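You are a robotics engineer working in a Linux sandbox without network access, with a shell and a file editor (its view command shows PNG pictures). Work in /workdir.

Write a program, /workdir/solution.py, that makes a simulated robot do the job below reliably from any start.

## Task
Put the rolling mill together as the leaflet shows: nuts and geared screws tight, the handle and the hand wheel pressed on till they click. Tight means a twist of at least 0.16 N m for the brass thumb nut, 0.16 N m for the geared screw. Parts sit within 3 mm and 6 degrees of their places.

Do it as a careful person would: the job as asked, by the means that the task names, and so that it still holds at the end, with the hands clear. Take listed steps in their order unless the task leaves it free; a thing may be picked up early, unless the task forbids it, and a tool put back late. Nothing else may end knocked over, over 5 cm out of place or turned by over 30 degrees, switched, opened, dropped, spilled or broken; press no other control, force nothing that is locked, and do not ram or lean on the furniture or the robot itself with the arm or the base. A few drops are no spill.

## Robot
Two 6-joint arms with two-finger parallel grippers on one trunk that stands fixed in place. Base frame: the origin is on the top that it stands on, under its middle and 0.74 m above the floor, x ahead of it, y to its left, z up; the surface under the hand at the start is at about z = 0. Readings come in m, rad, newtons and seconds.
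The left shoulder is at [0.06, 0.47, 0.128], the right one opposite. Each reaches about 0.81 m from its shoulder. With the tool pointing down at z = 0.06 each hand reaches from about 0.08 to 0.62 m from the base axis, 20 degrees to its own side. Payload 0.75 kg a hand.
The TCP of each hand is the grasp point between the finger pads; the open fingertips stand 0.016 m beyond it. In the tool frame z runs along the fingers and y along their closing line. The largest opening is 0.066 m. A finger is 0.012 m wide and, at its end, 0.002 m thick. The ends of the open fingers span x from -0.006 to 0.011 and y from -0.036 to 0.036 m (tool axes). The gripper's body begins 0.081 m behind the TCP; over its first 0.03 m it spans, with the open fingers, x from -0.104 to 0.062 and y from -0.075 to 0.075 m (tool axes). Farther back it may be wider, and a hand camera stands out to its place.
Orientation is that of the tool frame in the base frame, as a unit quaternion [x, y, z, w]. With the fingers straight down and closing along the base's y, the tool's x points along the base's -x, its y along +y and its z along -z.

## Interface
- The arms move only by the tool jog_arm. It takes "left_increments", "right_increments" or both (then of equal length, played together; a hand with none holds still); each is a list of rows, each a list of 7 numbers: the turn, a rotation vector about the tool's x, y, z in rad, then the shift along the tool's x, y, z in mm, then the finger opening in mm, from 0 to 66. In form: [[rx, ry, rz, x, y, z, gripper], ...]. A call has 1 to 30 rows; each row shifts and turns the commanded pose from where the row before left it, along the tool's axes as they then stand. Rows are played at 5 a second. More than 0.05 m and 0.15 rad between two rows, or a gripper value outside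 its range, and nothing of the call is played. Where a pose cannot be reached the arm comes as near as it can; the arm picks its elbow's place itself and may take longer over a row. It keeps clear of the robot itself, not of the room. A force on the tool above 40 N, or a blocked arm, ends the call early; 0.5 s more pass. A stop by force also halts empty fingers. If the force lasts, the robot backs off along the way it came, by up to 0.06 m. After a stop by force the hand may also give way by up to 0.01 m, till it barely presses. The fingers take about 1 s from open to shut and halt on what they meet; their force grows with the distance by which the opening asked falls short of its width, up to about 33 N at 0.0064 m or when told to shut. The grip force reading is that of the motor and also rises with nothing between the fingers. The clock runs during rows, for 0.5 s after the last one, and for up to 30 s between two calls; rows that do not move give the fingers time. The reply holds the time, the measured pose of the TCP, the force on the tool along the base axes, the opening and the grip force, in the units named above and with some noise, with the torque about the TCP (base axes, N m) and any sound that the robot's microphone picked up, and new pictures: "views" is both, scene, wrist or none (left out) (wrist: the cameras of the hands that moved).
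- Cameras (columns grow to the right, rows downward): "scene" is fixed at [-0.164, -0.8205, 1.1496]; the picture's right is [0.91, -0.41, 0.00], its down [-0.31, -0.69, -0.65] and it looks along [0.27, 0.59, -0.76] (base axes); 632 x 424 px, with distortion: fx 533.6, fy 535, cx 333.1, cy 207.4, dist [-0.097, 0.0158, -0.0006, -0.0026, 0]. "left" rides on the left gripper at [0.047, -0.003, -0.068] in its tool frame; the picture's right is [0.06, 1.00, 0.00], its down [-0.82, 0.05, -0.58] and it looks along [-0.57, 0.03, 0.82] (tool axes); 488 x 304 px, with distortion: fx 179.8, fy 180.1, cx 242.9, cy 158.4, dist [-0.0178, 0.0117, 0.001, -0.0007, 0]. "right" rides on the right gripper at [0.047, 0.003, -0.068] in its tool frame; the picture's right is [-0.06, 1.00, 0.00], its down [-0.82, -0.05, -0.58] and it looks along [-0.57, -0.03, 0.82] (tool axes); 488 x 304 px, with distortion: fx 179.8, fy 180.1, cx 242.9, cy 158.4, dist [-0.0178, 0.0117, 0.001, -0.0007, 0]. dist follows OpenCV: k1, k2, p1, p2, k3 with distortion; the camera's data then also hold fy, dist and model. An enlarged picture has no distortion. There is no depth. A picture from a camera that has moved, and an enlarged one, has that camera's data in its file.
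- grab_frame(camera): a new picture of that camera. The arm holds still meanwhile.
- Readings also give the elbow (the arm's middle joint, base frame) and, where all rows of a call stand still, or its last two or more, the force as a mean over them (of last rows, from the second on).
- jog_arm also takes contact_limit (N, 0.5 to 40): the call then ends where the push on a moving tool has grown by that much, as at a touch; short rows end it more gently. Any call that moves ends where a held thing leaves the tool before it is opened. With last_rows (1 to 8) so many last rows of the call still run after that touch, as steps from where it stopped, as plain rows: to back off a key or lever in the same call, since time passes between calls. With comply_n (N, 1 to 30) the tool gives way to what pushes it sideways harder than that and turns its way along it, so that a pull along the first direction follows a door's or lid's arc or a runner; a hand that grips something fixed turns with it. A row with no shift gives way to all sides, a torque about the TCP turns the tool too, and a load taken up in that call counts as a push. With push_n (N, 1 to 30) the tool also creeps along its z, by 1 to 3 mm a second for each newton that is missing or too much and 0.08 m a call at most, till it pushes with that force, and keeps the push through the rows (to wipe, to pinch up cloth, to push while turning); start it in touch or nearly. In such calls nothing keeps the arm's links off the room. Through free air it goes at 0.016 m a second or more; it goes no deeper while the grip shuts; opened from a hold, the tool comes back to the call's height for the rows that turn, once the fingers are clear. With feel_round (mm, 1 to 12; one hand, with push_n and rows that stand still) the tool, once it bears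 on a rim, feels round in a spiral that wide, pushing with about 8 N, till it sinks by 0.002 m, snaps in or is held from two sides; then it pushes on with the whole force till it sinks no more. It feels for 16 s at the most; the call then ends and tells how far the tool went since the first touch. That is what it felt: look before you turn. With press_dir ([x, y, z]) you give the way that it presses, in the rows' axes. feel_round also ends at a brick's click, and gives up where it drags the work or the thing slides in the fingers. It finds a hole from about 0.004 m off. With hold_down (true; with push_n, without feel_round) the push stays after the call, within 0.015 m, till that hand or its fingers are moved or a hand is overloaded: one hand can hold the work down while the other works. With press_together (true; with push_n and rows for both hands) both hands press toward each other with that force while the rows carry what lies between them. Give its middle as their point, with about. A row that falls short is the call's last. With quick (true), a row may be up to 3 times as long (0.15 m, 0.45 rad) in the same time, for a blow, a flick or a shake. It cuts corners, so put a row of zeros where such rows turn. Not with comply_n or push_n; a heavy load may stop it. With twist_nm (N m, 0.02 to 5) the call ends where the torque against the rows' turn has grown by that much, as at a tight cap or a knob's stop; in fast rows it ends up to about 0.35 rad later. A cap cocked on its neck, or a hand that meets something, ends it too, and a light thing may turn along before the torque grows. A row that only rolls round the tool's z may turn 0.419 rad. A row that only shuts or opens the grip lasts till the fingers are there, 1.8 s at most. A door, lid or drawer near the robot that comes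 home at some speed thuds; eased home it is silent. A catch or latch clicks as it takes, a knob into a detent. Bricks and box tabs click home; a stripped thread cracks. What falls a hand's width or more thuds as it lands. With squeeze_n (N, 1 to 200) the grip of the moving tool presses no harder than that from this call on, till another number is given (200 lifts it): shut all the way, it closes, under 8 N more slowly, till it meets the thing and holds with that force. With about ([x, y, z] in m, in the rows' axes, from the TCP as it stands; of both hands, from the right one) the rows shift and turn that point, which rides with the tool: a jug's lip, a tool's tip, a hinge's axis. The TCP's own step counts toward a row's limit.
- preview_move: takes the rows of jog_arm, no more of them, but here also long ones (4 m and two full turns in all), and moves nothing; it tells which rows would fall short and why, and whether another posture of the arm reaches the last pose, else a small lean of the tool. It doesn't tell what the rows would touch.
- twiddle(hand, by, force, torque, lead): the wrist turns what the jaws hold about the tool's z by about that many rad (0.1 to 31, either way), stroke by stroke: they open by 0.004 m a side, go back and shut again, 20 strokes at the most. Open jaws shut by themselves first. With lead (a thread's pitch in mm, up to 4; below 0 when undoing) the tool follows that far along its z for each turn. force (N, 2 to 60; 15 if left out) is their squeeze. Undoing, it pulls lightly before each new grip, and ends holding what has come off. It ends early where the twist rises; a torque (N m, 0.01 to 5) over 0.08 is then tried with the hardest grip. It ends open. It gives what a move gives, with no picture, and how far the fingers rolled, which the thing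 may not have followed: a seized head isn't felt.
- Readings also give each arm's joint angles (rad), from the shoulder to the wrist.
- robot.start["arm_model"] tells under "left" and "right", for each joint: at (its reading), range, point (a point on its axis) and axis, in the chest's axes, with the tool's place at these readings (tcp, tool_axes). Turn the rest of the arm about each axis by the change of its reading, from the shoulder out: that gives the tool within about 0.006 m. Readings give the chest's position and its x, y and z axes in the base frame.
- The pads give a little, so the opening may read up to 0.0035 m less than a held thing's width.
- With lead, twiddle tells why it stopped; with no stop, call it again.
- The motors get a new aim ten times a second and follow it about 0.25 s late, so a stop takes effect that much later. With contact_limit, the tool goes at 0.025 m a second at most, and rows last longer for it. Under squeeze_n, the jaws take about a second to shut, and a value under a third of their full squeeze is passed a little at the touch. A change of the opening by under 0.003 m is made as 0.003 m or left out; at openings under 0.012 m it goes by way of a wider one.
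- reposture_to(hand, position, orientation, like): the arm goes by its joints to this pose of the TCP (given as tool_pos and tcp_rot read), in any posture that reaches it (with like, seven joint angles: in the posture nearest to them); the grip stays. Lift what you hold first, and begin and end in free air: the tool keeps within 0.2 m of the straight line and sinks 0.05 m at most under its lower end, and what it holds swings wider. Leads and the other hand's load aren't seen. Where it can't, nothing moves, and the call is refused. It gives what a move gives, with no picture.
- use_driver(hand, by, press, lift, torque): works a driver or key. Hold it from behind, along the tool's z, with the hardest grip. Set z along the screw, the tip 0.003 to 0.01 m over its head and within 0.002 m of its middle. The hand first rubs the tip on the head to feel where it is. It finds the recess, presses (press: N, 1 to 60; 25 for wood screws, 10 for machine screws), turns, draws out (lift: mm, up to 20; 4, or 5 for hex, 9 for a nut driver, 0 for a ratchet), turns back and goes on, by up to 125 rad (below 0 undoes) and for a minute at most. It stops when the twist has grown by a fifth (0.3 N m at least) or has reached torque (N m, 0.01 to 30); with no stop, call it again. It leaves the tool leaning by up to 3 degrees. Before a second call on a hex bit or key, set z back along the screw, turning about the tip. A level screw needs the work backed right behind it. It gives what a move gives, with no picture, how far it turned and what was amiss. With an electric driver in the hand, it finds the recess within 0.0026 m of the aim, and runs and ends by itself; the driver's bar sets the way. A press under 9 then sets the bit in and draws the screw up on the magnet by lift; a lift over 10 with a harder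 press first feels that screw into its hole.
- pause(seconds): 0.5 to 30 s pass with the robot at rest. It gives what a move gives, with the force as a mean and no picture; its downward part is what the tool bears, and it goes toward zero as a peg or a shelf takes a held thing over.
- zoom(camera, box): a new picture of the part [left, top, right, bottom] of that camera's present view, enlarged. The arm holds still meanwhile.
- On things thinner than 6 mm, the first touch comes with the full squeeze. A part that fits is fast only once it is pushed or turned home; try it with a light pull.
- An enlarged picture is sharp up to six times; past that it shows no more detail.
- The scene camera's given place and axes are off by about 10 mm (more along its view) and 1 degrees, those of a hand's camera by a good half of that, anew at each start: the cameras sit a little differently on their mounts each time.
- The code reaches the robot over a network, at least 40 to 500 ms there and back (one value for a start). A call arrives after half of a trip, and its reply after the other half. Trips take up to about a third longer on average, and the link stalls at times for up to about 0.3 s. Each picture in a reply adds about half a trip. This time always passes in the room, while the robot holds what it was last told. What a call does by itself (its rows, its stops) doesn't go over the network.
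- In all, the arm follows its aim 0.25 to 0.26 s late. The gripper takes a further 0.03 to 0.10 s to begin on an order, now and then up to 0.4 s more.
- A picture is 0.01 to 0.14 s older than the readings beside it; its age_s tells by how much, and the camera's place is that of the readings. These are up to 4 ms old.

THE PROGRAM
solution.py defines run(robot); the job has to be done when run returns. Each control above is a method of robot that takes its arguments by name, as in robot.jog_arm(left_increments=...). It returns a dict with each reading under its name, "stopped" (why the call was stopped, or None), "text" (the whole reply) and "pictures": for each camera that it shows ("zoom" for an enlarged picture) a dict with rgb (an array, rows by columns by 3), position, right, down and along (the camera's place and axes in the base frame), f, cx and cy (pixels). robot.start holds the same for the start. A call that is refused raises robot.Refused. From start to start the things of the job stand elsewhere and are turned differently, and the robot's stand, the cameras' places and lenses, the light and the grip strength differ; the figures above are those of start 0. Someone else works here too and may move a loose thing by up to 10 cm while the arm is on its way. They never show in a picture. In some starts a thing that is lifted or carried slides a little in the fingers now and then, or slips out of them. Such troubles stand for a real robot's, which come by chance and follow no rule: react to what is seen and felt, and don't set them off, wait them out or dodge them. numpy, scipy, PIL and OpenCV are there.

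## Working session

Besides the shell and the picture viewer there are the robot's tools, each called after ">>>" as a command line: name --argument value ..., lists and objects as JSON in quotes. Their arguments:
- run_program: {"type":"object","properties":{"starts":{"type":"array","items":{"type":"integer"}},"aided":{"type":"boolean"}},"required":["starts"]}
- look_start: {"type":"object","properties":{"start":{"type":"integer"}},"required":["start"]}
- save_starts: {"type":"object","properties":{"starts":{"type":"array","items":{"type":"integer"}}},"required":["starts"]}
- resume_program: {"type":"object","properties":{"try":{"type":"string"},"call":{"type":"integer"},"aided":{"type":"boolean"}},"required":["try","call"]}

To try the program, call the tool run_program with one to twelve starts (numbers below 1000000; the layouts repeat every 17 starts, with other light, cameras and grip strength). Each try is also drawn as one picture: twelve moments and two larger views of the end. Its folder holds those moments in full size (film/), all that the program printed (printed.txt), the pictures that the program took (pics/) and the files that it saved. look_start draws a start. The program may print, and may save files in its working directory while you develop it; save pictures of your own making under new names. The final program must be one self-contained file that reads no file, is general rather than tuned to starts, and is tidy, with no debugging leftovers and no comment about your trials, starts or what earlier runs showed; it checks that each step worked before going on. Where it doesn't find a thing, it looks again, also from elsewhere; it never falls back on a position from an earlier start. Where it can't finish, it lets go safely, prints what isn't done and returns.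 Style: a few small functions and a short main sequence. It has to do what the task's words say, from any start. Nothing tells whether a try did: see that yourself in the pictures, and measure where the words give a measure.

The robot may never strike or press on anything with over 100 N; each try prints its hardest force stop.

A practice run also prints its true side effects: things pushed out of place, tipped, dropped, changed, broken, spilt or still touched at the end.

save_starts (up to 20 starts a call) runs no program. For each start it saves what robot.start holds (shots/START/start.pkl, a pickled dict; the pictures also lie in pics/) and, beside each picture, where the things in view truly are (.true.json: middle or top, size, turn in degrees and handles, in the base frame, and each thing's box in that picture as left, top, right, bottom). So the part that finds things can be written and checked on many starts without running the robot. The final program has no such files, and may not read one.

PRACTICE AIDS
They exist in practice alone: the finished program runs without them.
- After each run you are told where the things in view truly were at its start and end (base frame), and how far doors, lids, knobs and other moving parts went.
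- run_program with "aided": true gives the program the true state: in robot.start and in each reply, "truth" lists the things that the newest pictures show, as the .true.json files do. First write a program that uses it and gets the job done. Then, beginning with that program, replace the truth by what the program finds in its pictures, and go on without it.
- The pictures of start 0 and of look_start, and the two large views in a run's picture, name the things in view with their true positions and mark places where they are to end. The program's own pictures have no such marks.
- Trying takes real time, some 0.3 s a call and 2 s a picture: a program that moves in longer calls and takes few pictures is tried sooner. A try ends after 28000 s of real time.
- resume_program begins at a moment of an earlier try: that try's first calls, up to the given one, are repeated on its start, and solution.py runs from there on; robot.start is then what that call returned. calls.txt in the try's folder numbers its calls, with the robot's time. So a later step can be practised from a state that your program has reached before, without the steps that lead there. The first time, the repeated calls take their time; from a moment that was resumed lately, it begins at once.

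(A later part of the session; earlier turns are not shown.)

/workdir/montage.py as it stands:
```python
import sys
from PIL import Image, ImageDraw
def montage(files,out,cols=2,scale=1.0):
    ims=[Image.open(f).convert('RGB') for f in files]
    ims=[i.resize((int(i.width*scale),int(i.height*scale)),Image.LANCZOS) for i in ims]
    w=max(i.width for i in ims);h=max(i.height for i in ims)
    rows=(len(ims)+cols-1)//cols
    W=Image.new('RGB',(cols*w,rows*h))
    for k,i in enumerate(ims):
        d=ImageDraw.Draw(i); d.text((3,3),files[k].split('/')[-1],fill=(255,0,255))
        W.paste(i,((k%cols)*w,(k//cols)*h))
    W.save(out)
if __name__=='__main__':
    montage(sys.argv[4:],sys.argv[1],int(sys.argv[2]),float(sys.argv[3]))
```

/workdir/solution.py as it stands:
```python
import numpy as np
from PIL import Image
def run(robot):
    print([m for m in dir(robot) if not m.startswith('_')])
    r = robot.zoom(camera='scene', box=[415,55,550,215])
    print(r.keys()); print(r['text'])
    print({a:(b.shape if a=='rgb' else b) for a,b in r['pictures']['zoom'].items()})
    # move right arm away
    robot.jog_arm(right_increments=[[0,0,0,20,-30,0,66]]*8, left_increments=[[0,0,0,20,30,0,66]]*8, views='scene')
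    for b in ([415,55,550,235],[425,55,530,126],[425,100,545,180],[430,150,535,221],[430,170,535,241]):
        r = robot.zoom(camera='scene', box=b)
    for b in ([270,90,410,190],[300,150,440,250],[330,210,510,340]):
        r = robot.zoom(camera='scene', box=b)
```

View /workdir/pics/m1.png

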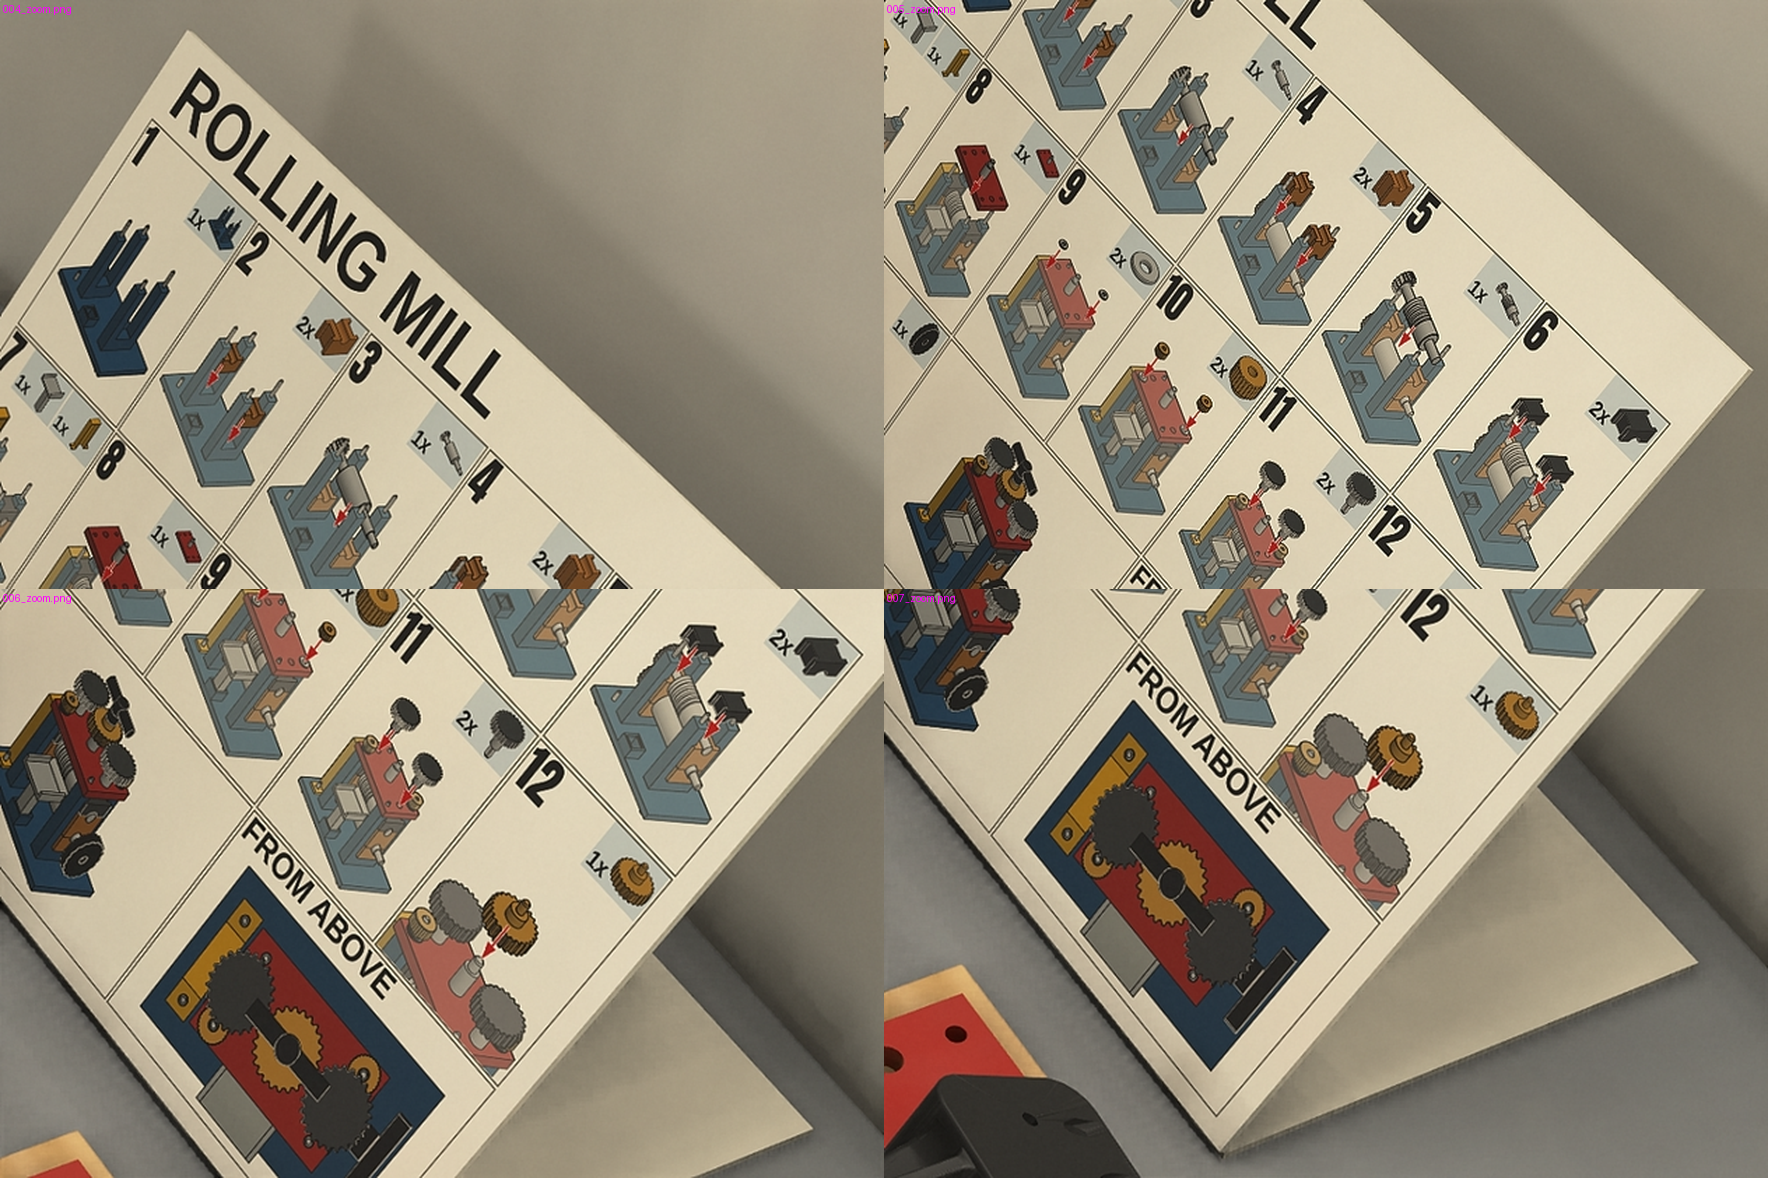

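View /workdir/pics/m2.png

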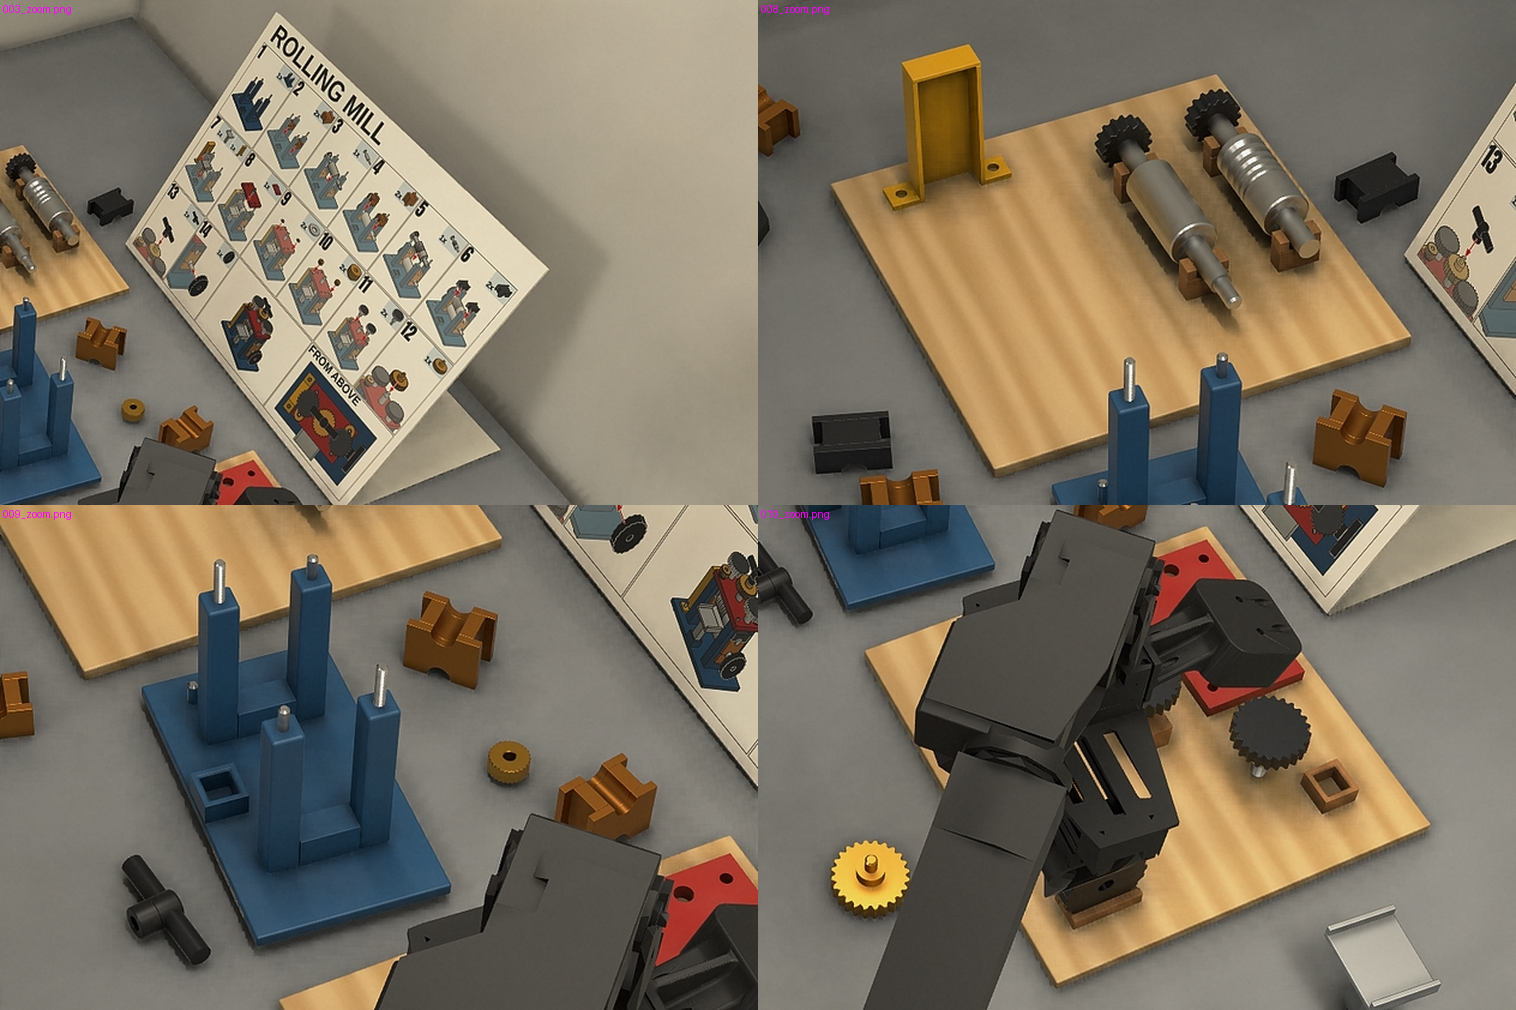

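```bash
cd /workdir; python3 - <<'EOF'
import json,collections,pickle,numpy as np
D=collections.defaultdict(list)
for i in range(17):
    seen={}
    for c in ('scene','left','right'):
        t=json.load(open(f'shots/{i}/pics/000_{c}.true.json'))
        for th in t['things']:
            seen[(th['name'],tuple(th['centre']))]=th
            extra=set(th)-{'name','centre','size','yaw','tilt','foot_top_z','box'}
            if extra: print(extra,th)
        if set(t)-{'time_s','things'}: print(t.keys())
    print(i,len(seen),end='; ')
    for (n,c),th in seen.items(): D[n].append((i,th))
print()
for n,l in D.items():
    print(n,l[0][1]['size'],len(l))
    print('   ',' '.join(f"{i}:({t['centre'][0]*1000:.0f},{t['centre'][1]*1000:.0f},{t['centre'][2]*1000:.0f},y{t['yaw']:.0f}{',t%d'%t['tilt'] if t['tilt'] else ''})" for i,t in l))
for i in range(17):
    s=pickle.load(open(f'shots/{i}/start.pkl','rb'))
    p=s['pictures']['scene']
    print(i,p['position'],p['f'],s['left_tool_pos'],s['right_tool_pos'],s['chest position'],s['pictures']['left']['f'],s['pictures']['left']['rgb'].shape)
EOF
```

```text
0 16; 1 16; 2 16; 3 16; 4 16; 5 16; 6 16; 7 16; 8 16; 9 16; 10 16; 11 16; 12 16; 13 16; 14 16; 15 16; 16 16; 
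mill frame [0.19, 0.11, 0.146] 17
    0:(279,48,73,y-95) 1:(303,30,73,y-89) 2:(291,32,73,y-89) 3:(304,40,73,y-90) 4:(318,-11,73,y-87) 5:(302,31,73,y-94) 6:(295,38,73,y-64) 7:(304,40,73,y-90) 8:(300,4,73,y-88) 9:(311,46,73,y-90) 10:(327,57,73,y-89) 11:(293,56,73,y-91) 12:(299,44,73,y-88) 13:(307,36,73,y-96) 14:(304,40,73,y-90) 15:(278,29,73,y-94) 16:(309,18,73,y-91)
short bronze bearing [0.029, 0.044, 0.022] 34
    0:(150,169,11,y75) 0:(188,521,11,y25) 1:(403,79,11,y-36) 1:(122,152,11,y-12) 2:(151,48,11,y-105) 2:(533,325,11,y-140) 3:(143,56,11,y-2) 3:(168,-26,11,y-30) 4:(189,6,11,y175) 4:(438,-20,11,y-103) 5:(431,111,11,y52) 5:(215,513,11,y12) 6:(325,526,11,y91) 6:(192,488,11,y-158) 7:(519,322,11,y150) 7:(109,132,11,y-130) 8:(270,144,20,y-57) 8:(167,344,11,y-170) 9:(193,-18,11,y145) 9:(205,125,11,y173) 10:(433,178,20,y152) 10:(189,499,11,y-159) 11:(301,272,20,y96) 11:(191,205,16,y-146,t27) 12:(160,33,11,y-144) 12:(243,504,11,y-21) 13:(461,-35,11,y162) 13:(368,543,11,y111) 14:(97,267,11,y103) 14:(416,54,11,y75) 15:(207,517,11,y-73) 15:(141,-49,11,y-157) 16:(156,49,11,y-126) 16:(260,222,20,y33)
tall bronze bearing [0.029, 0.044, 0.035] 34
    0:(424,-39,18,y-80) 0:(406,106,18,y41) 1:(441,156,18,y-98) 1:(277,284,27,y-13) 2:(160,169,18,y-37) 2:(403,-10,18,y78) 3:(603,382,18,y-173) 3:(390,464,15,y-85,t90) 4:(523,285,18,y-22) 4:(106,28,18,y87) 5:(294,348,27,y1) 5:(347,167,23,y9,t17) 6:(399,462,23,y-39,t13) 6:(296,272,27,y120) 7:(168,-23,18,y37) 7:(452,104,18,y3) 8:(461,127,27,y91) 8:(521,304,18,y62) 9:(425,429,27,y73) 9:(422,0,18,y84) 10:(141,198,18,y-101) 10:(313,263,27,y153) 11:(184,398,23,y67,t13) 11:(588,294,18,y100) 12:(468,159,23,y1,t15) 12:(130,297,18,y-23) 13:(303,241,27,y-21) 13:(385,450,27,y16) 14:(438,424,27,y66) 14:(154,192,18,y127) 15:(397,174,23,y-5,t17) 15:(455,81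,18,y32) 16:(325,507,18,y-13) 16:(427,412,27,y-172)
black pressure block [0.029, 0.044, 0.018] 34
    0:(142,228,9,y-108) 0:(522,302,9,y99) 1:(323,254,18,y6) 1:(135,49,9,y132) 2:(376,521,9,y-8) 2:(419,116,9,y-140) 3:(199,338,15,y-84,t17) 3:(470,32,9,y51) 4:(461,74,9,y-126) 4:(202,480,9,y161) 5:(95,248,9,y1) 5:(172,131,9,y-99) 6:(35,139,9,y157) 6:(537,330,9,y87) 7:(221,317,18,y-5) 7:(283,532,9,y-10) 8:(129,173,9,y84) 8:(273,272,18,y16) 9:(412,75,9,y130) 9:(277,529,9,y-3) 10:(213,208,18,y-65) 10:(341,518,9,y123) 11:(248,347,18,y-178) 11:(397,479,14,y37,t21) 12:(296,231,18,y-112) 12:(105,164,9,y-118) 13:(454,59,9,y124) 13:(195,91,9,y147) 14:(472,190,18,y11) 14:(191,112,9,y-60) 15:(324,276,18,y-42) 15:(130,211,9,y-134) 16:(245,489,9,y-52) 16:(42,277,9,y-111)
plain roller [0.032, 0.032, 0.167] 17
    0:(383,304,32,y-180,t90) 1:(379,308,32,y177,t90) 2:(386,318,32,y-178,t90) 3:(377,284,32,y180,t90) 4:(383,254,32,y-180,t90) 5:(383,304,32,y-180,t90) 6:(383,303,32,y-180,t90) 7:(381,290,32,y180,t90) 8:(383,254,32,y-180,t90) 9:(383,304,32,y-180,t90) 10:(383,303,32,y180,t90) 11:(378,316,32,y-178,t90) 12:(388,305,32,y180,t90) 13:(389,313,32,y178,t90) 14:(399,303,32,y178,t90) 15:(383,304,32,y-180,t90) 16:(400,282,32,y-178,t90)
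grooved roller [0.032, 0.032, 0.141] 17
    0:(445,317,32,y-180,t90) 1:(441,319,32,y177,t90) 2:(448,333,32,y-178,t90) 3:(439,297,32,y180,t90) 4:(445,267,32,y-180,t90) 5:(445,317,32,y-180,t90) 6:(445,316,32,y-180,t90) 7:(443,303,32,y180,t90) 8:(445,267,32,y-180,t90) 9:(445,317,32,y-180,t90) 10:(445,316,32,y-180,t90) 11:(439,331,32,y-178,t90) 12:(450,318,32,y180,t90) 13:(451,324,32,y178,t90) 14:(461,315,32,y178,t90) 15:(445,317,32,y-180,t90) 16:(462,297,32,y-178,t90)
gear guard [0.019, 0.08, 0.097] 17
    0:(276,413,58,y-90) 1:(277,423,58,y-93) 2:(277,424,58,y-88) 3:(271,395,58,y-90) 4:(276,363,58,y-90) 5:(276,413,58,y-90) 6:(276,413,58,y-90) 7:(274,400,58,y-90) 8:(276,363,58,y-90) 9:(276,413,58,y-90) 10:(276,413,58,y-90) 11:(268,423,58,y-88) 12:(281,414,58,y-90) 13:(286,426,58,y-92) 14:(295,416,58,y-92) 15:(276,413,58,y-90) 16:(290,387,58,y-88)
feed table [0.054, 0.044, 0.066] 16
    0:(374,-431,33,y-95) 1:(503,-417,33,y72) 2:(555,-349,33,y37) 3:(421,-289,42,y83) 4:(577,-306,33,y28) 5:(228,-381,23,y-105,t66) 6:(335,-421,33,y-170) 7:(412,-440,33,y-172) 8:(122,-334,33,y-141) 9:(575,-252,33,y-31) 10:(517,-399,33,y129) 11:(457,-245,42,y18) 12:(414,-161,42,y-1) 14:(567,-250,33,y-95) 15:(47,-176,33,y32) 16:(115,-96,33,y91)
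red bridge [0.124, 0.074, 0.042] 17
    0:(432,-157,30,y-90) 1:(429,-175,30,y-90) 2:(420,-165,30,y-88) 3:(429,-175,30,y-90) 4:(429,-225,30,y-90) 5:(429,-175,30,y-90) 6:(429,-175,30,y-90) 7:(429,-175,30,y-90) 8:(542,-309,21,y113) 9:(429,-175,30,y-90) 10:(429,-175,30,y-90) 11:(435,43,21,y-120) 12:(570,-269,21,y-136) 13:(458,-199,30,y86) 14:(429,-175,30,y-90) 15:(446,-171,30,y-90) 16:(429,-175,30,y-90)
mill washer [0.018, 0.017, 0.002] 31
    0:(281,-197,18,y-90) 0:(239,-197,18,y-90) 1:(278,-215,18,y-90) 1:(236,-215,18,y-90) 2:(270,-210,18,y-88) 2:(228,-211,18,y-88) 3:(278,-215,18,y-90) 3:(236,-215,18,y-90) 5:(278,-215,18,y-90) 5:(236,-215,18,y-90) 6:(278,-215,18,y-90) 6:(236,-215,18,y-90) 7:(278,-215,18,y-90) 7:(236,-215,18,y-90) 8:(278,-265,18,y-90) 8:(236,-265,18,y-90) 9:(278,-215,18,y-90) 9:(236,-215,18,y-90) 10:(278,-215,18,y-90) 11:(278,-215,18,y-90) 11:(236,-215,18,y-90) 12:(278,-215,18,y-90) 12:(236,-215,18,y-90) 13:(278,-215,18,y-90) 13:(236,-215,18,y-90) 14:(278,-215,18,y-90) 14:(236,-215,18,y-90) 15:(295,-210,18,y-90) 15:(253,-210,18,y-90) 16:(278,-215,18,y-90) 16:(236,-215,18,y-90)
brass gear [0.047, 0.047, 0.03] 16
    0:(142,-237,15,y160) 1:(281,-411,15,y-88) 3:(243,-141,24,y-46) 4:(119,-233,15,y7) 5:(256,-410,15,y-58) 6:(140,-334,15,y125) 7:(253,-403,15,y86) 8:(450,-122,20,y-125,t12) 9:(521,-325,15,y177) 10:(342,-453,15,y-109) 11:(369,-296,24,y-73) 12:(92,-124,15,y154) 13:(260,-396,15,y15) 14:(141,-201,15,y96) 15:(424,-404,15,y90) 16:(362,-374,22,y-145,t19)
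brass thumb nut [0.023, 0.022, 0.014] 18
    0:(276,-239,16,y-83) 1:(191,-14,7,y31) 2:(444,50,7,y-102) 3:(133,-360,7,y-71) 4:(426,-99,7,y145) 4:(406,-499,7,y-135) 5:(149,35,7,y-129) 6:(444,104,7,y68) 7:(93,-225,7,y-140) 8:(396,-362,16,y-112) 9:(412,-54,7,y-43) 10:(415,-43,7,y127) 11:(172,17,7,y130) 12:(396,-286,16,y26) 13:(113,80,7,y-104) 14:(181,6,7,y53) 15:(123,-119,7,y-32) 16:(184,-5,7,y-170)
geared screw [0.047, 0.047, 0.052] 4
    2:(185,-17,26,y179) 4:(246,-458,26,y105) 10:(519,-239,26,y-6) 13:(343,-376,26,y-176)
0 [-0.164  -0.8205  1.1496] 533.6 [0.3118, 0.1651, 0.2394] [0.3325, -0.1179, 0.2385] [0.0001, 0.0, 0.1279] 179.8 (304, 488, 3)
1 [-0.2003 -0.7778  1.2309] 533.6 [0.3187, 0.1511, 0.239] [0.3258, -0.1349, 0.2388] [0.0002, -0.0001, 0.1281] 179.8 (304, 488, 3)
2 [-0.5031 -0.8091  0.8909] 533.6 [0.3147, 0.159, 0.2389] [0.3333, -0.1152, 0.2389] [-0.0001, -0.0, 0.1282] 179.8 (304, 488, 3)
3 [-0.1365  0.2772  1.4106] 533.6 [0.2852, 0.042, 0.2645] [0.2794, -0.2172, 0.3072] [0.0, 0.0, 0.1279] 179.8 (304, 488, 3)
4 [-0.4217 -1.1719  1.2634] 533.6 [0.3959, 0.4707, 0.2335] [0.3959, -0.3701, 0.2398] [0.0001, -0.0001, 0.128] 179.8 (304, 488, 3)
5 [-0.4661 -0.8797  1.4741] 533.6 [0.3261, 0.1344, 0.2649] [0.3195, -0.1493, 0.2394] [-0.0, -0.0002, 0.1282] 179.8 (304, 488, 3)
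6 [ 0.0845 -0.8863  0.4314] 533.6 [0.3085, 0.172, 0.239] [0.3174, -0.1535, 0.2394] [-0.0001, 0.0001, 0.1281] 179.8 (304, 488, 3)
7 [-0.2033  0.4019  1.4495] 533.6 [0.3451, 0.0701, 0.2381] [0.2894, -0.2035, 0.3146] [0.0, 0.0002, 0.128] 179.8 (304, 488, 3)
8 [-0.3744 -1.1055  1.3498] 533.6 [0.3282, 0.1288, 0.2388] [0.3243, -0.1395, 0.2391] [-0.0, 0.0001, 0.128] 179.8 (304, 488, 3)
9 [-0.4421 -0.9141  1.3986] 533.6 [0.3436, 0.0796, 0.2607] [0.3148, -0.1597, 0.2395] [-0.0001, -0.0001, 0.128] 179.8 (304, 488, 3)
10 [-0.1151 -0.8244  1.1849] 533.6 [0.3176, 0.1537, 0.239] [0.3427, -0.0829, 0.2383] [0.0, -0.0, 0.128] 179.8 (304, 488, 3)
11 [-0.0402 -0.5277  0.9357] 533.6 [0.3212, 0.1462, 0.2387] [0.3957, -0.4708, 0.2326] [-0.0, -0.0001, 0.1281] 179.8 (304, 488, 3)
12 [-0.3418 -1.0516  1.3392] 533.6 [0.2942, 0.1961, 0.3066] [0.2781, -0.0767, 0.2712] [-0.0, -0.0, 0.1282] 179.8 (304, 488, 3)
13 [-0.0319  0.2536  1.0777] 437.1 [0.3324, 0.1157, 0.2386] [0.3324, -0.1181, 0.2388] [-0.0002, -0.0002, 0.1281] 179.8 (304, 488, 3)
14 [-0.2573 -0.5693  0.4829] 504.4 [0.3488, 0.0521, 0.238] [0.3502, -0.2269, 0.2395] [0.0001, -0.0, 0.128] 179.8 (304, 488, 3)
15 [-0.3374 -0.6275  1.2303] 533.6 [0.3426, 0.0809, 0.2588] [0.3518, -0.2239, 0.2392] [-0.0001, 0.0003, 0.128] 179.8 (304, 488, 3)
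16 [-0.476  -0.6492  0.9921] 533.6 [0.3166, 0.1567, 0.2845] [0.3359, -0.1066, 0.2381] [-0.0, -0.0, 0.128] 179.8 (304, 488, 3)
```

```bash
mkdir -p /workdir/dev; cd /workdir; cat > dev/explore_lib.py <<'EOF'
import json, pickle
import numpy as np
from scipy.spatial.transform import Rotation as Rot
np.set_printoptions(precision=4, suppress=True, linewidth=200)
DOWN = np.diag([-1.0, 1.0, -1.0])
def rz(d): return Rot.from_euler('z', d, degrees=True).as_matrix()
def ry(d): return Rot.from_euler('y', d, degrees=True).as_matrix()
def rx(d): return Rot.from_euler('x', d, degrees=True).as_matrix()
LOG = []
class Arm:
    def __init__(s, robot, side):
        s.robot, s.side, s.grip = robot, side, 66.0
        s.take(robot.start)
    def take(s, r):
        s.r = r
        s.p = np.array(r[s.side + '_tool_pos']); s.R = Rot.from_quat(r[s.side + '_tcp_rot']).as_matrix()
        s.q = np.array(r[s.side + '_joint angles']); s.f = np.array(r[s.side + '_ft_force']); s.w = r[s.side + '_grip_width']
        return r
    def rows(s, p, R, step=0.04, turn=0.12):
        rv = Rot.from_matrix(s.R.T @ R).as_rotvec(); d = np.array(p) - s.p
        n = max(1, int(np.ceil(max(np.linalg.norm(d) / step, np.linalg.norm(rv) / turn))))
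        out = []
        for i in range(n):
            Ri = s.R @ Rot.from_rotvec(rv * i / n).as_matrix()
            out.append([*(rv / n), *(Ri.T @ d / n * 1000), s.grip])
        return out
    def jog(s, rows, **k):
        for i in range(0, len(rows), 30):
            s.take(s.robot.jog_arm(**{s.side + '_increments': [[float(v) for v in r] for r in rows[i:i + 30]]}, **k))
            if s.r['stopped']: print('stopped', s.r['stopped']); break
        return s.r
    def go(s, p, R, n=1, **k):
        for _ in range(n):
            s.jog(s.rows(p, R), **k)
        return s.r
    def snap(s, tag, box=None, cam=None):
        cam = cam or s.side
        r = s.robot.grab_frame(camera=cam) if box is None else s.robot.zoom(camera=cam, box=[int(b) for b in box])
        pic = list(r['pictures'].values())[0]
        LOG.append(dict(tag=tag, cam=cam, pic=pic, p=s.p.copy(), R=s.R.copy(), q=s.q.copy(), w=s.w, truth=r.get('truth'), box=box))
        return pic
    def pix(s, P):
        c = np.array([0.047, -0.003 if s.side == 'left' else 0.003, -0.068])
        sg = 1 if s.side == 'left' else -1
        A = np.array([[0.06 * sg, 1, 0], [-0.82, 0.05 * sg, -0.58], [-0.57, 0.03 * sg, 0.82]])
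        v = A @ (s.R.T @ (np.array(P) - s.p) - c)
        return np.array([242.9, 158.4]) + 180 * v[:2] / v[2]
    def zoom_on(s, tag, P, k=4.0):
        u = s.pix(P); hw, hh = 244 / k, 152 / k
        u = np.clip(u, [hw, hh], [488 - hw, 304 - hh])
        return s.snap(tag, [u[0] - hw, u[1] - hh, u[0] + hw, u[1] + hh])
def dump():
    pickle.dump(LOG, open('log.pkl', 'wb'))
EOF
cat > dev/e1.py <<'EOF'
def run(robot):
    L, R = Arm(robot, 'left'), Arm(robot, 'right')
    print(robot.start['truth'])
    R.go([0.3, -0.35, 0.25], DOWN)
    print(R.r['text'])
    for i in range(2):
        R.jog([[0]*6+[66]]); print(R.p, R.q)
    L.go([0.42, 0.05, 0.27], ry(-25) @ DOWN, 2); print(L.p, L.q)
    L.snap('leaf')
    for v in (70, 130, 190):
        for u in (140, 240, 340):
            L.snap('leaf', [u-70, v-44, u+70, v+44])
    for e in LOG: print([t['name'] for t in e['truth']] if isinstance(e['truth'], list) else e['truth'])
    dump()
EOF
cat dev/explore_lib.py dev/e1.py > solution.py
```

```text
(no output)
```

>>> run_program --starts '[0]' --aided true

```text
start 0: the program ran to its end; ended at 13 s after 15 calls; force stops 0; side effects: none; picture: runs/003_start0/film.png
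truly, at the start (base frame, m): mill frame middle [0.279, 0.048, 0.073], turned -95.0 degrees; short bronze bearing middle [0.15, 0.169, 0.011], turned 75.0 degrees; tall bronze bearing middle [0.424, -0.039, 0.018], turned -80.0 degrees; black pressure block middle [0.142, 0.228, 0.009], turned -108.0 degrees; short bronze bearing middle [0.188, 0.521, 0.011], turned 25.0 degrees; tall bronze bearing middle [0.406, 0.106, 0.018], turned 41.0 degrees; black pressure block middle [0.522, 0.302, 0.009], turned 99.0 degrees; plain roller middle [0.383, 0.304, 0.032], turned -180.0 degrees; grooved roller middle [0.445, 0.317, 0.032], turned -180.0 degrees; gear guard middle [0.276, 0.413, 0.058], turned -90.0 degrees; feed table middle [0.374, -0.431, 0.033], turned -95.0 degrees; red bridge middle [0.432, -0.157, 0.03], turned -90.0 degrees; mill washer middle [0.281, -0.197, 0.018], turned -90.0 degrees; mill washer middle [0.239, -0.197, 0.018], turned -90.0 degrees; brass gear middle [0.142, -0.237, 0.015], turned 160.0 degrees; brass thumb nut middle [0.276, -0.239, 0.016], turned -83.0 degrees
truly, at the end (base frame, m): mill frame middle [0.279, 0.048, 0.073], turned -95.0 degrees; short bronze bearing middle [0.15, 0.169, 0.011], turned 75.0 degrees; tall bronze bearing middle [0.424, -0.039, 0.018], turned -80.0 degrees; black pressure block middle [0.142, 0.228, 0.009], turned -108.0 degrees; short bronze bearing middle [0.188, 0.521, 0.011], turned 25.0 degrees; tall bronze bearing middle [0.406, 0.106, 0.018], turned 41.0 degrees; black pressure block middle [0.522, 0.302, 0.009], turned 99.0 degrees; plain roller middle [0.383, 0.304, 0.032], turned -180.0 degrees; grooved roller middle [0.445, 0.317, 0.032], turned -180.0 degrees; gear guard middle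 [0.276, 0.413, 0.058], turned -90.0 degrees; feed table middle [0.374, -0.431, 0.033], turned -95.0 degrees; red bridge middle [0.432, -0.157, 0.03], turned -90.0 degrees; mill washer middle [0.281, -0.197, 0.018], turned -90.0 degrees; mill washer middle [0.239, -0.197, 0.018], turned -90.0 degrees; brass thumb nut middle [0.276, -0.239, 0.016], turned -83.0 degrees; geared screw middle [0.403, -0.269, 0.035], turned 8.0 degrees
roller', 'grooved roller', 'gear guard', 'feed table', 'red bridge', 'mill washer', 'mill washer', 'brass gear', 'brass thumb nut']
['mill frame', 'short bronze bearing', 'tall bronze bearing', 'black pressure block', 'short bronze bearing', 'tall bronze bearing', 'black pressure block', 'plain roller', 'grooved roller', 'gear guard', 'feed table', 'red bridge', 'mill washer', 'mill washer', 'brass gear', 'brass thumb nut']
['mill frame', 'short bronze bearing', 'tall bronze bearing', 'black pressure block', 'short bronze bearing', 'tall bronze bearing', 'black pressure block', 'plain roller', 'grooved roller', 'gear guard', 'feed table', 'red bridge', 'mill washer', 'mill washer', 'brass gear', 'brass thumb nut']
['mill frame', 'short bronze bearing', 'tall bronze bearing', 'black pressure block', 'short bronze bearing', 'tall bronze bearing', 'black pressure block', 'plain roller', 'grooved roller', 'gear guard', 'feed table', 'red bridge', 'mill washer', 'mill washer', 'brass gear', 'brass thumb nut']
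['mill frame', 'short bronze bearing', 'tall bronze bearing', 'black pressure block', 'short bronze bearing', 'tall bronze bearing', 'black pressure block', 'plain roller', 'grooved roller', 'gear guard', 'feed table', 'red bridge', 'mill washer', 'mill washer', 'brass gear', 'brass thumb nut']
['mill frame', 'short bronze bearing', 'tall bronze bearing', 'black pressure block', 'short bronze bearing', 'tall bronze bearing', 'black pressure block', 'plain roller', 'grooved roller', 'gear guard', 'feed table', 'red bridge', 'mill washer', 'mill washer', 'brass gear', 'brass thumb nut']
['mill frame', 'short bronze bearing', 'tall bronze bearing', 'black pressure block', 'short bronze bearing', 'tall bronze bearing', 'black pressure block', 'plain roller', 'grooved roller', 'gear guard', 'feed table', 'red bridge', 'mill washer', 'mill washer', 'brass gear', 'brass thumb nut']
['mill frame', 'short bronze bearing', 'tall bronze bearing', 'black pressure block', 'short bronze bearing', 'tall bronze bearing', 'black pressure block', 'plain roller', 'grooved roller', 'gear guard', 'feed table', 'red bridge', 'mill washer', 'mill washer', 'brass gear', 'brass thumb nut']
['mill frame', 'short bronze bearing', 'tall bronze bearing', 'black pressure block', 'short bronze bearing', 'tall bronze bearing', 'black pressure block', 'plain roller', 'grooved roller', 'gear guard', 'feed table', 'red bridge', 'mill washer', 'mill washer', 'brass gear', 'brass thumb nut']
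```

```bash
cd /workdir; ls runs/003_start0; cut -c1-250 runs/003_start0/printed.txt | head -30; python3 montage.py pics/m1.png 3 1.3 runs/003_start0/pics/00[2-9]_zoom.png runs/003_start0/pics/010_zoom.png; python3 - <<'EOF'
import pickle
L=pickle.load(open('/workdir/runs/003_start0/log.pkl','rb'))
for e in L[:3]:
    print({k:(v.shape if k=='rgb' else v) for k,v in e['pic'].items()}, e['box'])
    print([(t['name'],t.get('box')) for t in e['truth']])
EOF
```

```text
calls.txt
film
film.png
log.pkl
pics
printed.txt
solution.py
[{'name': 'mill frame', 'centre': [0.279, 0.048, 0.073], 'size': [0.19, 0.11, 0.146], 'yaw': -95.0, 'tilt': 0, 'foot_top_z': [0.0, 0.146]}, {'name': 'short bronze bearing', 'centre': [0.15, 0.169, 0.011], 'size': [0.029, 0.044, 0.022], 'yaw': 75.0, '
time: 1.9
left_tool_pos: [0.3118, 0.165, 0.2394]
left_tcp_rot: [0.003, 1.0, 0.006, -0.005]
left_ft_force: [1.2, -0.6, 1.2]
left_wrist_torque: [0.01, -0.01, 0.0]
left_grip_width: 0.0659
left_finger_force: 0.1
left_joint angles: [0.881, 0.134, 0.0, 1.363, 0.0, 1.66, 0.876]
left_elbow: [0.1231, 0.3931, 0.417]
right_tool_pos: [0.302, -0.3476, 0.2497]
right_tcp_rot: [0.002, 1.0, 0.003, 0.002]
right_ft_force: [2.4, 0.4, 1.1]
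right_wrist_torque: [0.0, -0.06, -0.05]
right_grip_width: 0.0659
right_finger_force: 0.1
right_joint angles: [0.466, -0.291, 0.0, 1.806, 0.003, 1.621, 0.469]
right_elbow: [0.0341, -0.4831, 0.432]
right joints allow a turn about the tool's z of: [2.443, -3.491]
chest position: [0.0001, 0.0, 0.1279]
chest axes: [[1.0, 0.0, 0.0], [0.0, 1.0, 0.0], [0.0, 0.0, 1.0]]
[ 0.3014 -0.3477  0.2489] [ 0.466 -0.293  0.     1.81   0.005  1.623  0.468]
[ 0.3013 -0.3478  0.2488] [ 0.466 -0.293  0.     1.81   0.005  1.623  0.468]
[0.4209 0.0501 0.2699] [ 0.988  0.646  0.     0.515 -0.363  1.723  0.883]
['mill frame', 'short bronze bearing', 'tall bronze bearing', 'black pressure block', 'short bronze bearing', 'tall bronze bearing', 'black pressure block', 'plain roller', 'grooved roller', 'gear guard', 'feed table', 'red bridge', 'mill washer', 'm
['mill frame', 'short bronze bearing', 'tall bronze bearing', 'black pressure block', 'short bronze bearing', 'tall bronze bearing', 'black pressure block', 'plain roller', 'grooved roller', 'gear guard', 'feed table', 'red bridge', 'mill washer', 'm
['mill frame', 'short bronze bearing', 'tall bronze bearing', 'black pressure block', 'short bronze bearing', 'tall bronze bearing', 'black pressure block', 'plain roller', 'grooved roller', 'gear guard', 'feed table', 'red bridge', 'mill washer', 'm
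['mill frame', 'short bronze bearing', 'tall bronze bearing', 'black pressure block', 'short bronze bearing', 'tall bronze bearing', 'black pressure block', 'plain roller', 'grooved roller', 'gear guard', 'feed table', 'red bridge', 'mill washer', 'm
['mill frame', 'short bronze bearing', 'tall bronze bearing', 'black pressure block', 'short bronze bearing', 'tall bronze bearing', 'black pressure block', 'plain roller', 'grooved roller', 'gear guard', 'feed table', 'red bridge', 'mill washer', 'm
['mill frame', 'short bronze bearing', 'tall bronze bearing', 'black pressure block', 'short bronze bearing', 'tall bronze bearing', 'black pressure block', 'plain roller', 'grooved roller', 'gear guard', 'feed table', 'red bridge', 'mill washer', 'm
{'position': array([0.3485, 0.0458, 0.312 ]), 'right': array([-0.0544,  0.9982, -0.0249]), 'down': array([0.4985, 0.0487, 0.8655]), 'along': array([ 0.8652,  0.0347, -0.5002]), 'f': 179.8, 'cx': 242.9, 'cy': 158.4, 'fy': 180.1, 'dist': array([-0.0178,  0.0117,  0.001 , -0.0007,  0.    ]), 'model': 'radial', 'age_s': 0.043, 'rgb': (304, 488, 3)} None
[('mill frame', None), ('short bronze bearing', None), ('tall bronze bearing', None), ('black pressure block', None), ('short bronze bearing', None), ('tall bronze bearing', None), ('black pressure block', None), ('plain roller', None), ('grooved roller', None), ('gear guard', None), ('feed table', None), ('red bridge', None), ('mill washer', None), ('mill washer', None), ('brass gear', None), ('brass thumb nut', None)]
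{'position': array([0.3485, 0.0458, 0.312 ]), 'right': array([-0.0544,  0.9982, -0.025 ]), 'down': array([0.4984, 0.0488, 0.8656]), 'along': array([ 0.8653,  0.0347, -0.5001]), 'f': 623.5, 'cx': 602.1, 'cy': 462.1, 'age_s': 0.048, 'rgb': (308, 488, 3)} [70, 26, 210, 114]
[('mill frame', None), ('short bronze bearing', None), ('tall bronze bearing', None), ('black pressure block', None), ('short bronze bearing', None), ('tall bronze bearing', None), ('black pressure block', None), ('plain roller', None), ('grooved roller', None), ('gear guard', None), ('feed table', None), ('red bridge', None), ('mill washer', None), ('mill washer', None), ('brass gear', None), ('brass thumb nut', None)]
{'position': array([0.3485, 0.0457, 0.3121]), 'right': array([-0.0544,  0.9982, -0.0251]), 'down': array([0.4983, 0.0489, 0.8656]), 'along': array([ 0.8653,  0.0346, -0.5001]), 'f': 622.0, 'cx': 253.6, 'cy': 461.7, 'age_s': 0.032, 'rgb': (308, 488, 3)} [170, 26, 310, 114]
[('mill frame', None), ('short bronze bearing', None), ('tall bronze bearing', None), ('black pressure block', None), ('short bronze bearing', None), ('tall bronze bearing', None), ('black pressure block', None), ('plain roller', None), ('grooved roller', None), ('gear guard', None), ('feed table', None), ('red bridge', None), ('mill washer', None), ('mill washer', None), ('brass gear', None), ('brass thumb nut', None)]
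```

View /workdir/pics/m1.png

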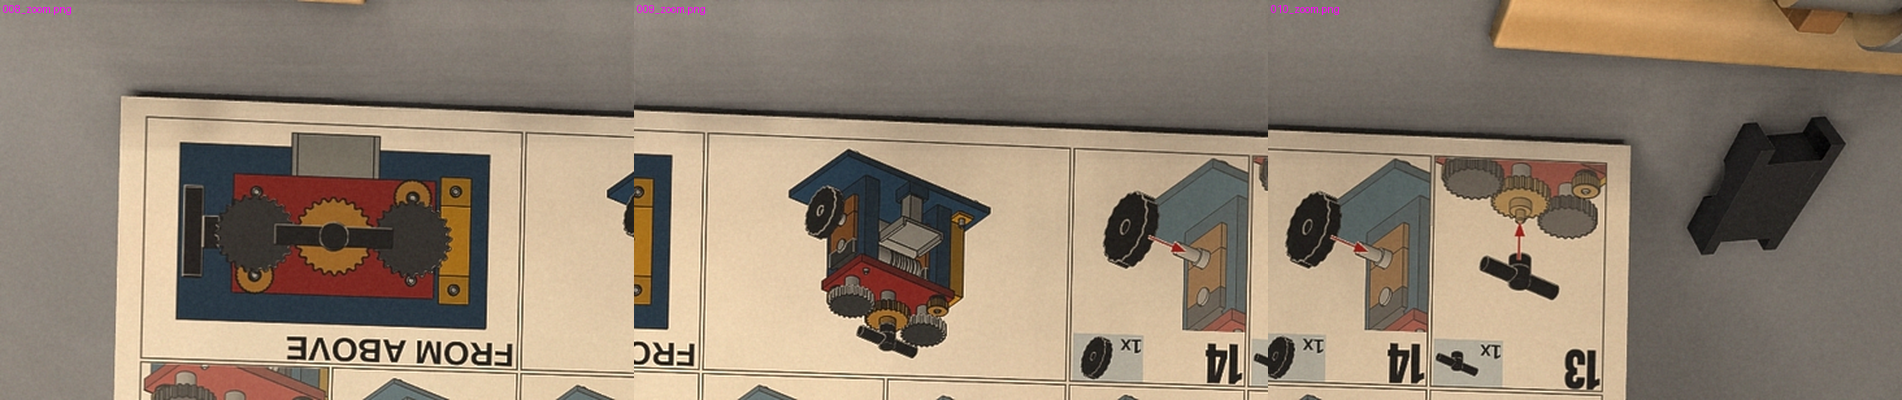

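```bash
cd /workdir; cat > dev/e2.py <<'EOF'
def lookat(A, P, yaw, pitch, dist, v=90):
    # tool pose so that P is seen at pixel row v, at distance dist
    R = rz(yaw) @ ry(pitch) @ DOWN
    sg = 1 if A.side == 'left' else -1
    M = np.array([[0.06 * sg, 1, 0], [-0.82, 0.05 * sg, -0.58], [-0.57, 0.03 * sg, 0.82]])
    d = M.T @ np.array([0, (v - 158) / 180, 1.0]); d /= np.linalg.norm(d)
    p = np.array(P) - R @ (np.array([0.047, -0.003 * sg, -0.068]) + dist * d)
    return p, R
def run(robot):
    L, R = Arm(robot, 'left'), Arm(robot, 'right')
    R.go([0.3, -0.35, 0.25], DOWN)
    L.go([0.42, 0.03, 0.30], ry(-48) @ DOWN, 2)
    L.snap('leaf')
    for v in (40, 90, 140):
        for u in (170, 240, 310):
            L.snap('leaf', [u-42, v-27, u+42, v+27])
    dump()
EOF
cat dev/explore_lib.py dev/e2.py > solution.py
```

```text
(no output)
```

>>> run_program --starts '[0]'

```text
start 0: the program ran to its end; ended at 11 s after 13 calls; force stops 0; side effects: none; picture: runs/004_start0/film.png
truly, at the start (base frame, m): mill frame middle [0.279, 0.048, 0.073], turned -95.0 degrees; short bronze bearing middle [0.15, 0.169, 0.011], turned 75.0 degrees; tall bronze bearing middle [0.424, -0.039, 0.018], turned -80.0 degrees; black pressure block middle [0.142, 0.228, 0.009], turned -108.0 degrees; short bronze bearing middle [0.188, 0.521, 0.011], turned 25.0 degrees; tall bronze bearing middle [0.406, 0.106, 0.018], turned 41.0 degrees; black pressure block middle [0.522, 0.302, 0.009], turned 99.0 degrees; plain roller middle [0.383, 0.304, 0.032], turned -180.0 degrees; grooved roller middle [0.445, 0.317, 0.032], turned -180.0 degrees; gear guard middle [0.276, 0.413, 0.058], turned -90.0 degrees; feed table middle [0.374, -0.431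, 0.033], turned -95.0 degrees; red bridge middle [0.432, -0.157, 0.03], turned -90.0 degrees; mill washer middle [0.281, -0.197, 0.018], turned -90.0 degrees; mill washer middle [0.239, -0.197, 0.018], turned -90.0 degrees; brass gear middle [0.142, -0.237, 0.015], turned 160.0 degrees; brass thumb nut middle [0.276, -0.239, 0.016], turned -83.0 degrees
truly, at the end (base frame, m): mill frame middle [0.279, 0.048, 0.073], turned -95.0 degrees; short bronze bearing middle [0.15, 0.169, 0.011], turned 75.0 degrees; tall bronze bearing middle [0.424, -0.039, 0.018], turned -80.0 degrees; black pressure block middle [0.142, 0.228, 0.009], turned -108.0 degrees; short bronze bearing middle [0.188, 0.521, 0.011], turned 25.0 degrees; tall bronze bearing middle [0.406, 0.106, 0.018], turned 41.0 degrees; black pressure block middle [0.522, 0.302, 0.009], turned 99.0 degrees; plain roller middle [0.383, 0.304, 0.032], turned -180.0 degrees; grooved roller middle [0.445, 0.317, 0.032], turned -180.0 degrees; gear guard middle [0.276, 0.413, 0.058], turned -90.0 degrees; feed table middle [0.374, -0.431, 0.033], turned -95.0 degrees; red bridge middle [0.432, -0.157, 0.03], turned -90.0 degrees; mill washer middle [0.281, -0.197, 0.018], turned -90.0 degrees; mill washer middle [0.239, -0.197, 0.018], turned -90.0 degrees; brass thumb nut middle [0.276, -0.239, 0.016], turned -83.0 degrees; geared screw middle [0.403, -0.269, 0.035], turned 8.0 degrees
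```

```bash
cd /workdir; python3 - <<'EOF'
import pickle,numpy as np,cv2
L=pickle.load(open('/workdir/runs/004_start0/log.pkl','rb'))
f=1040
W=np.zeros((1000,1500,3),np.uint8)
for e in L[1:]:
    p=e['pic']; s=f/p['f']
    M=np.array([[s,0,750-s*p['cx']],[0,s,900-s*p['cy']]])
    w=cv2.warpAffine(p['rgb'],M,(1500,1000)); m=cv2.erode(cv2.warpAffine(np.ones(p['rgb'].shape[:2],np.uint8),M,(1500,1000)),np.ones((3,3)))>0
    W[m]=w[m]
W=W[::-1,::-1]
cv2.imwrite('pics/leaf.png',W[:,:,::-1])
EOF
```

```text
(no output)
```

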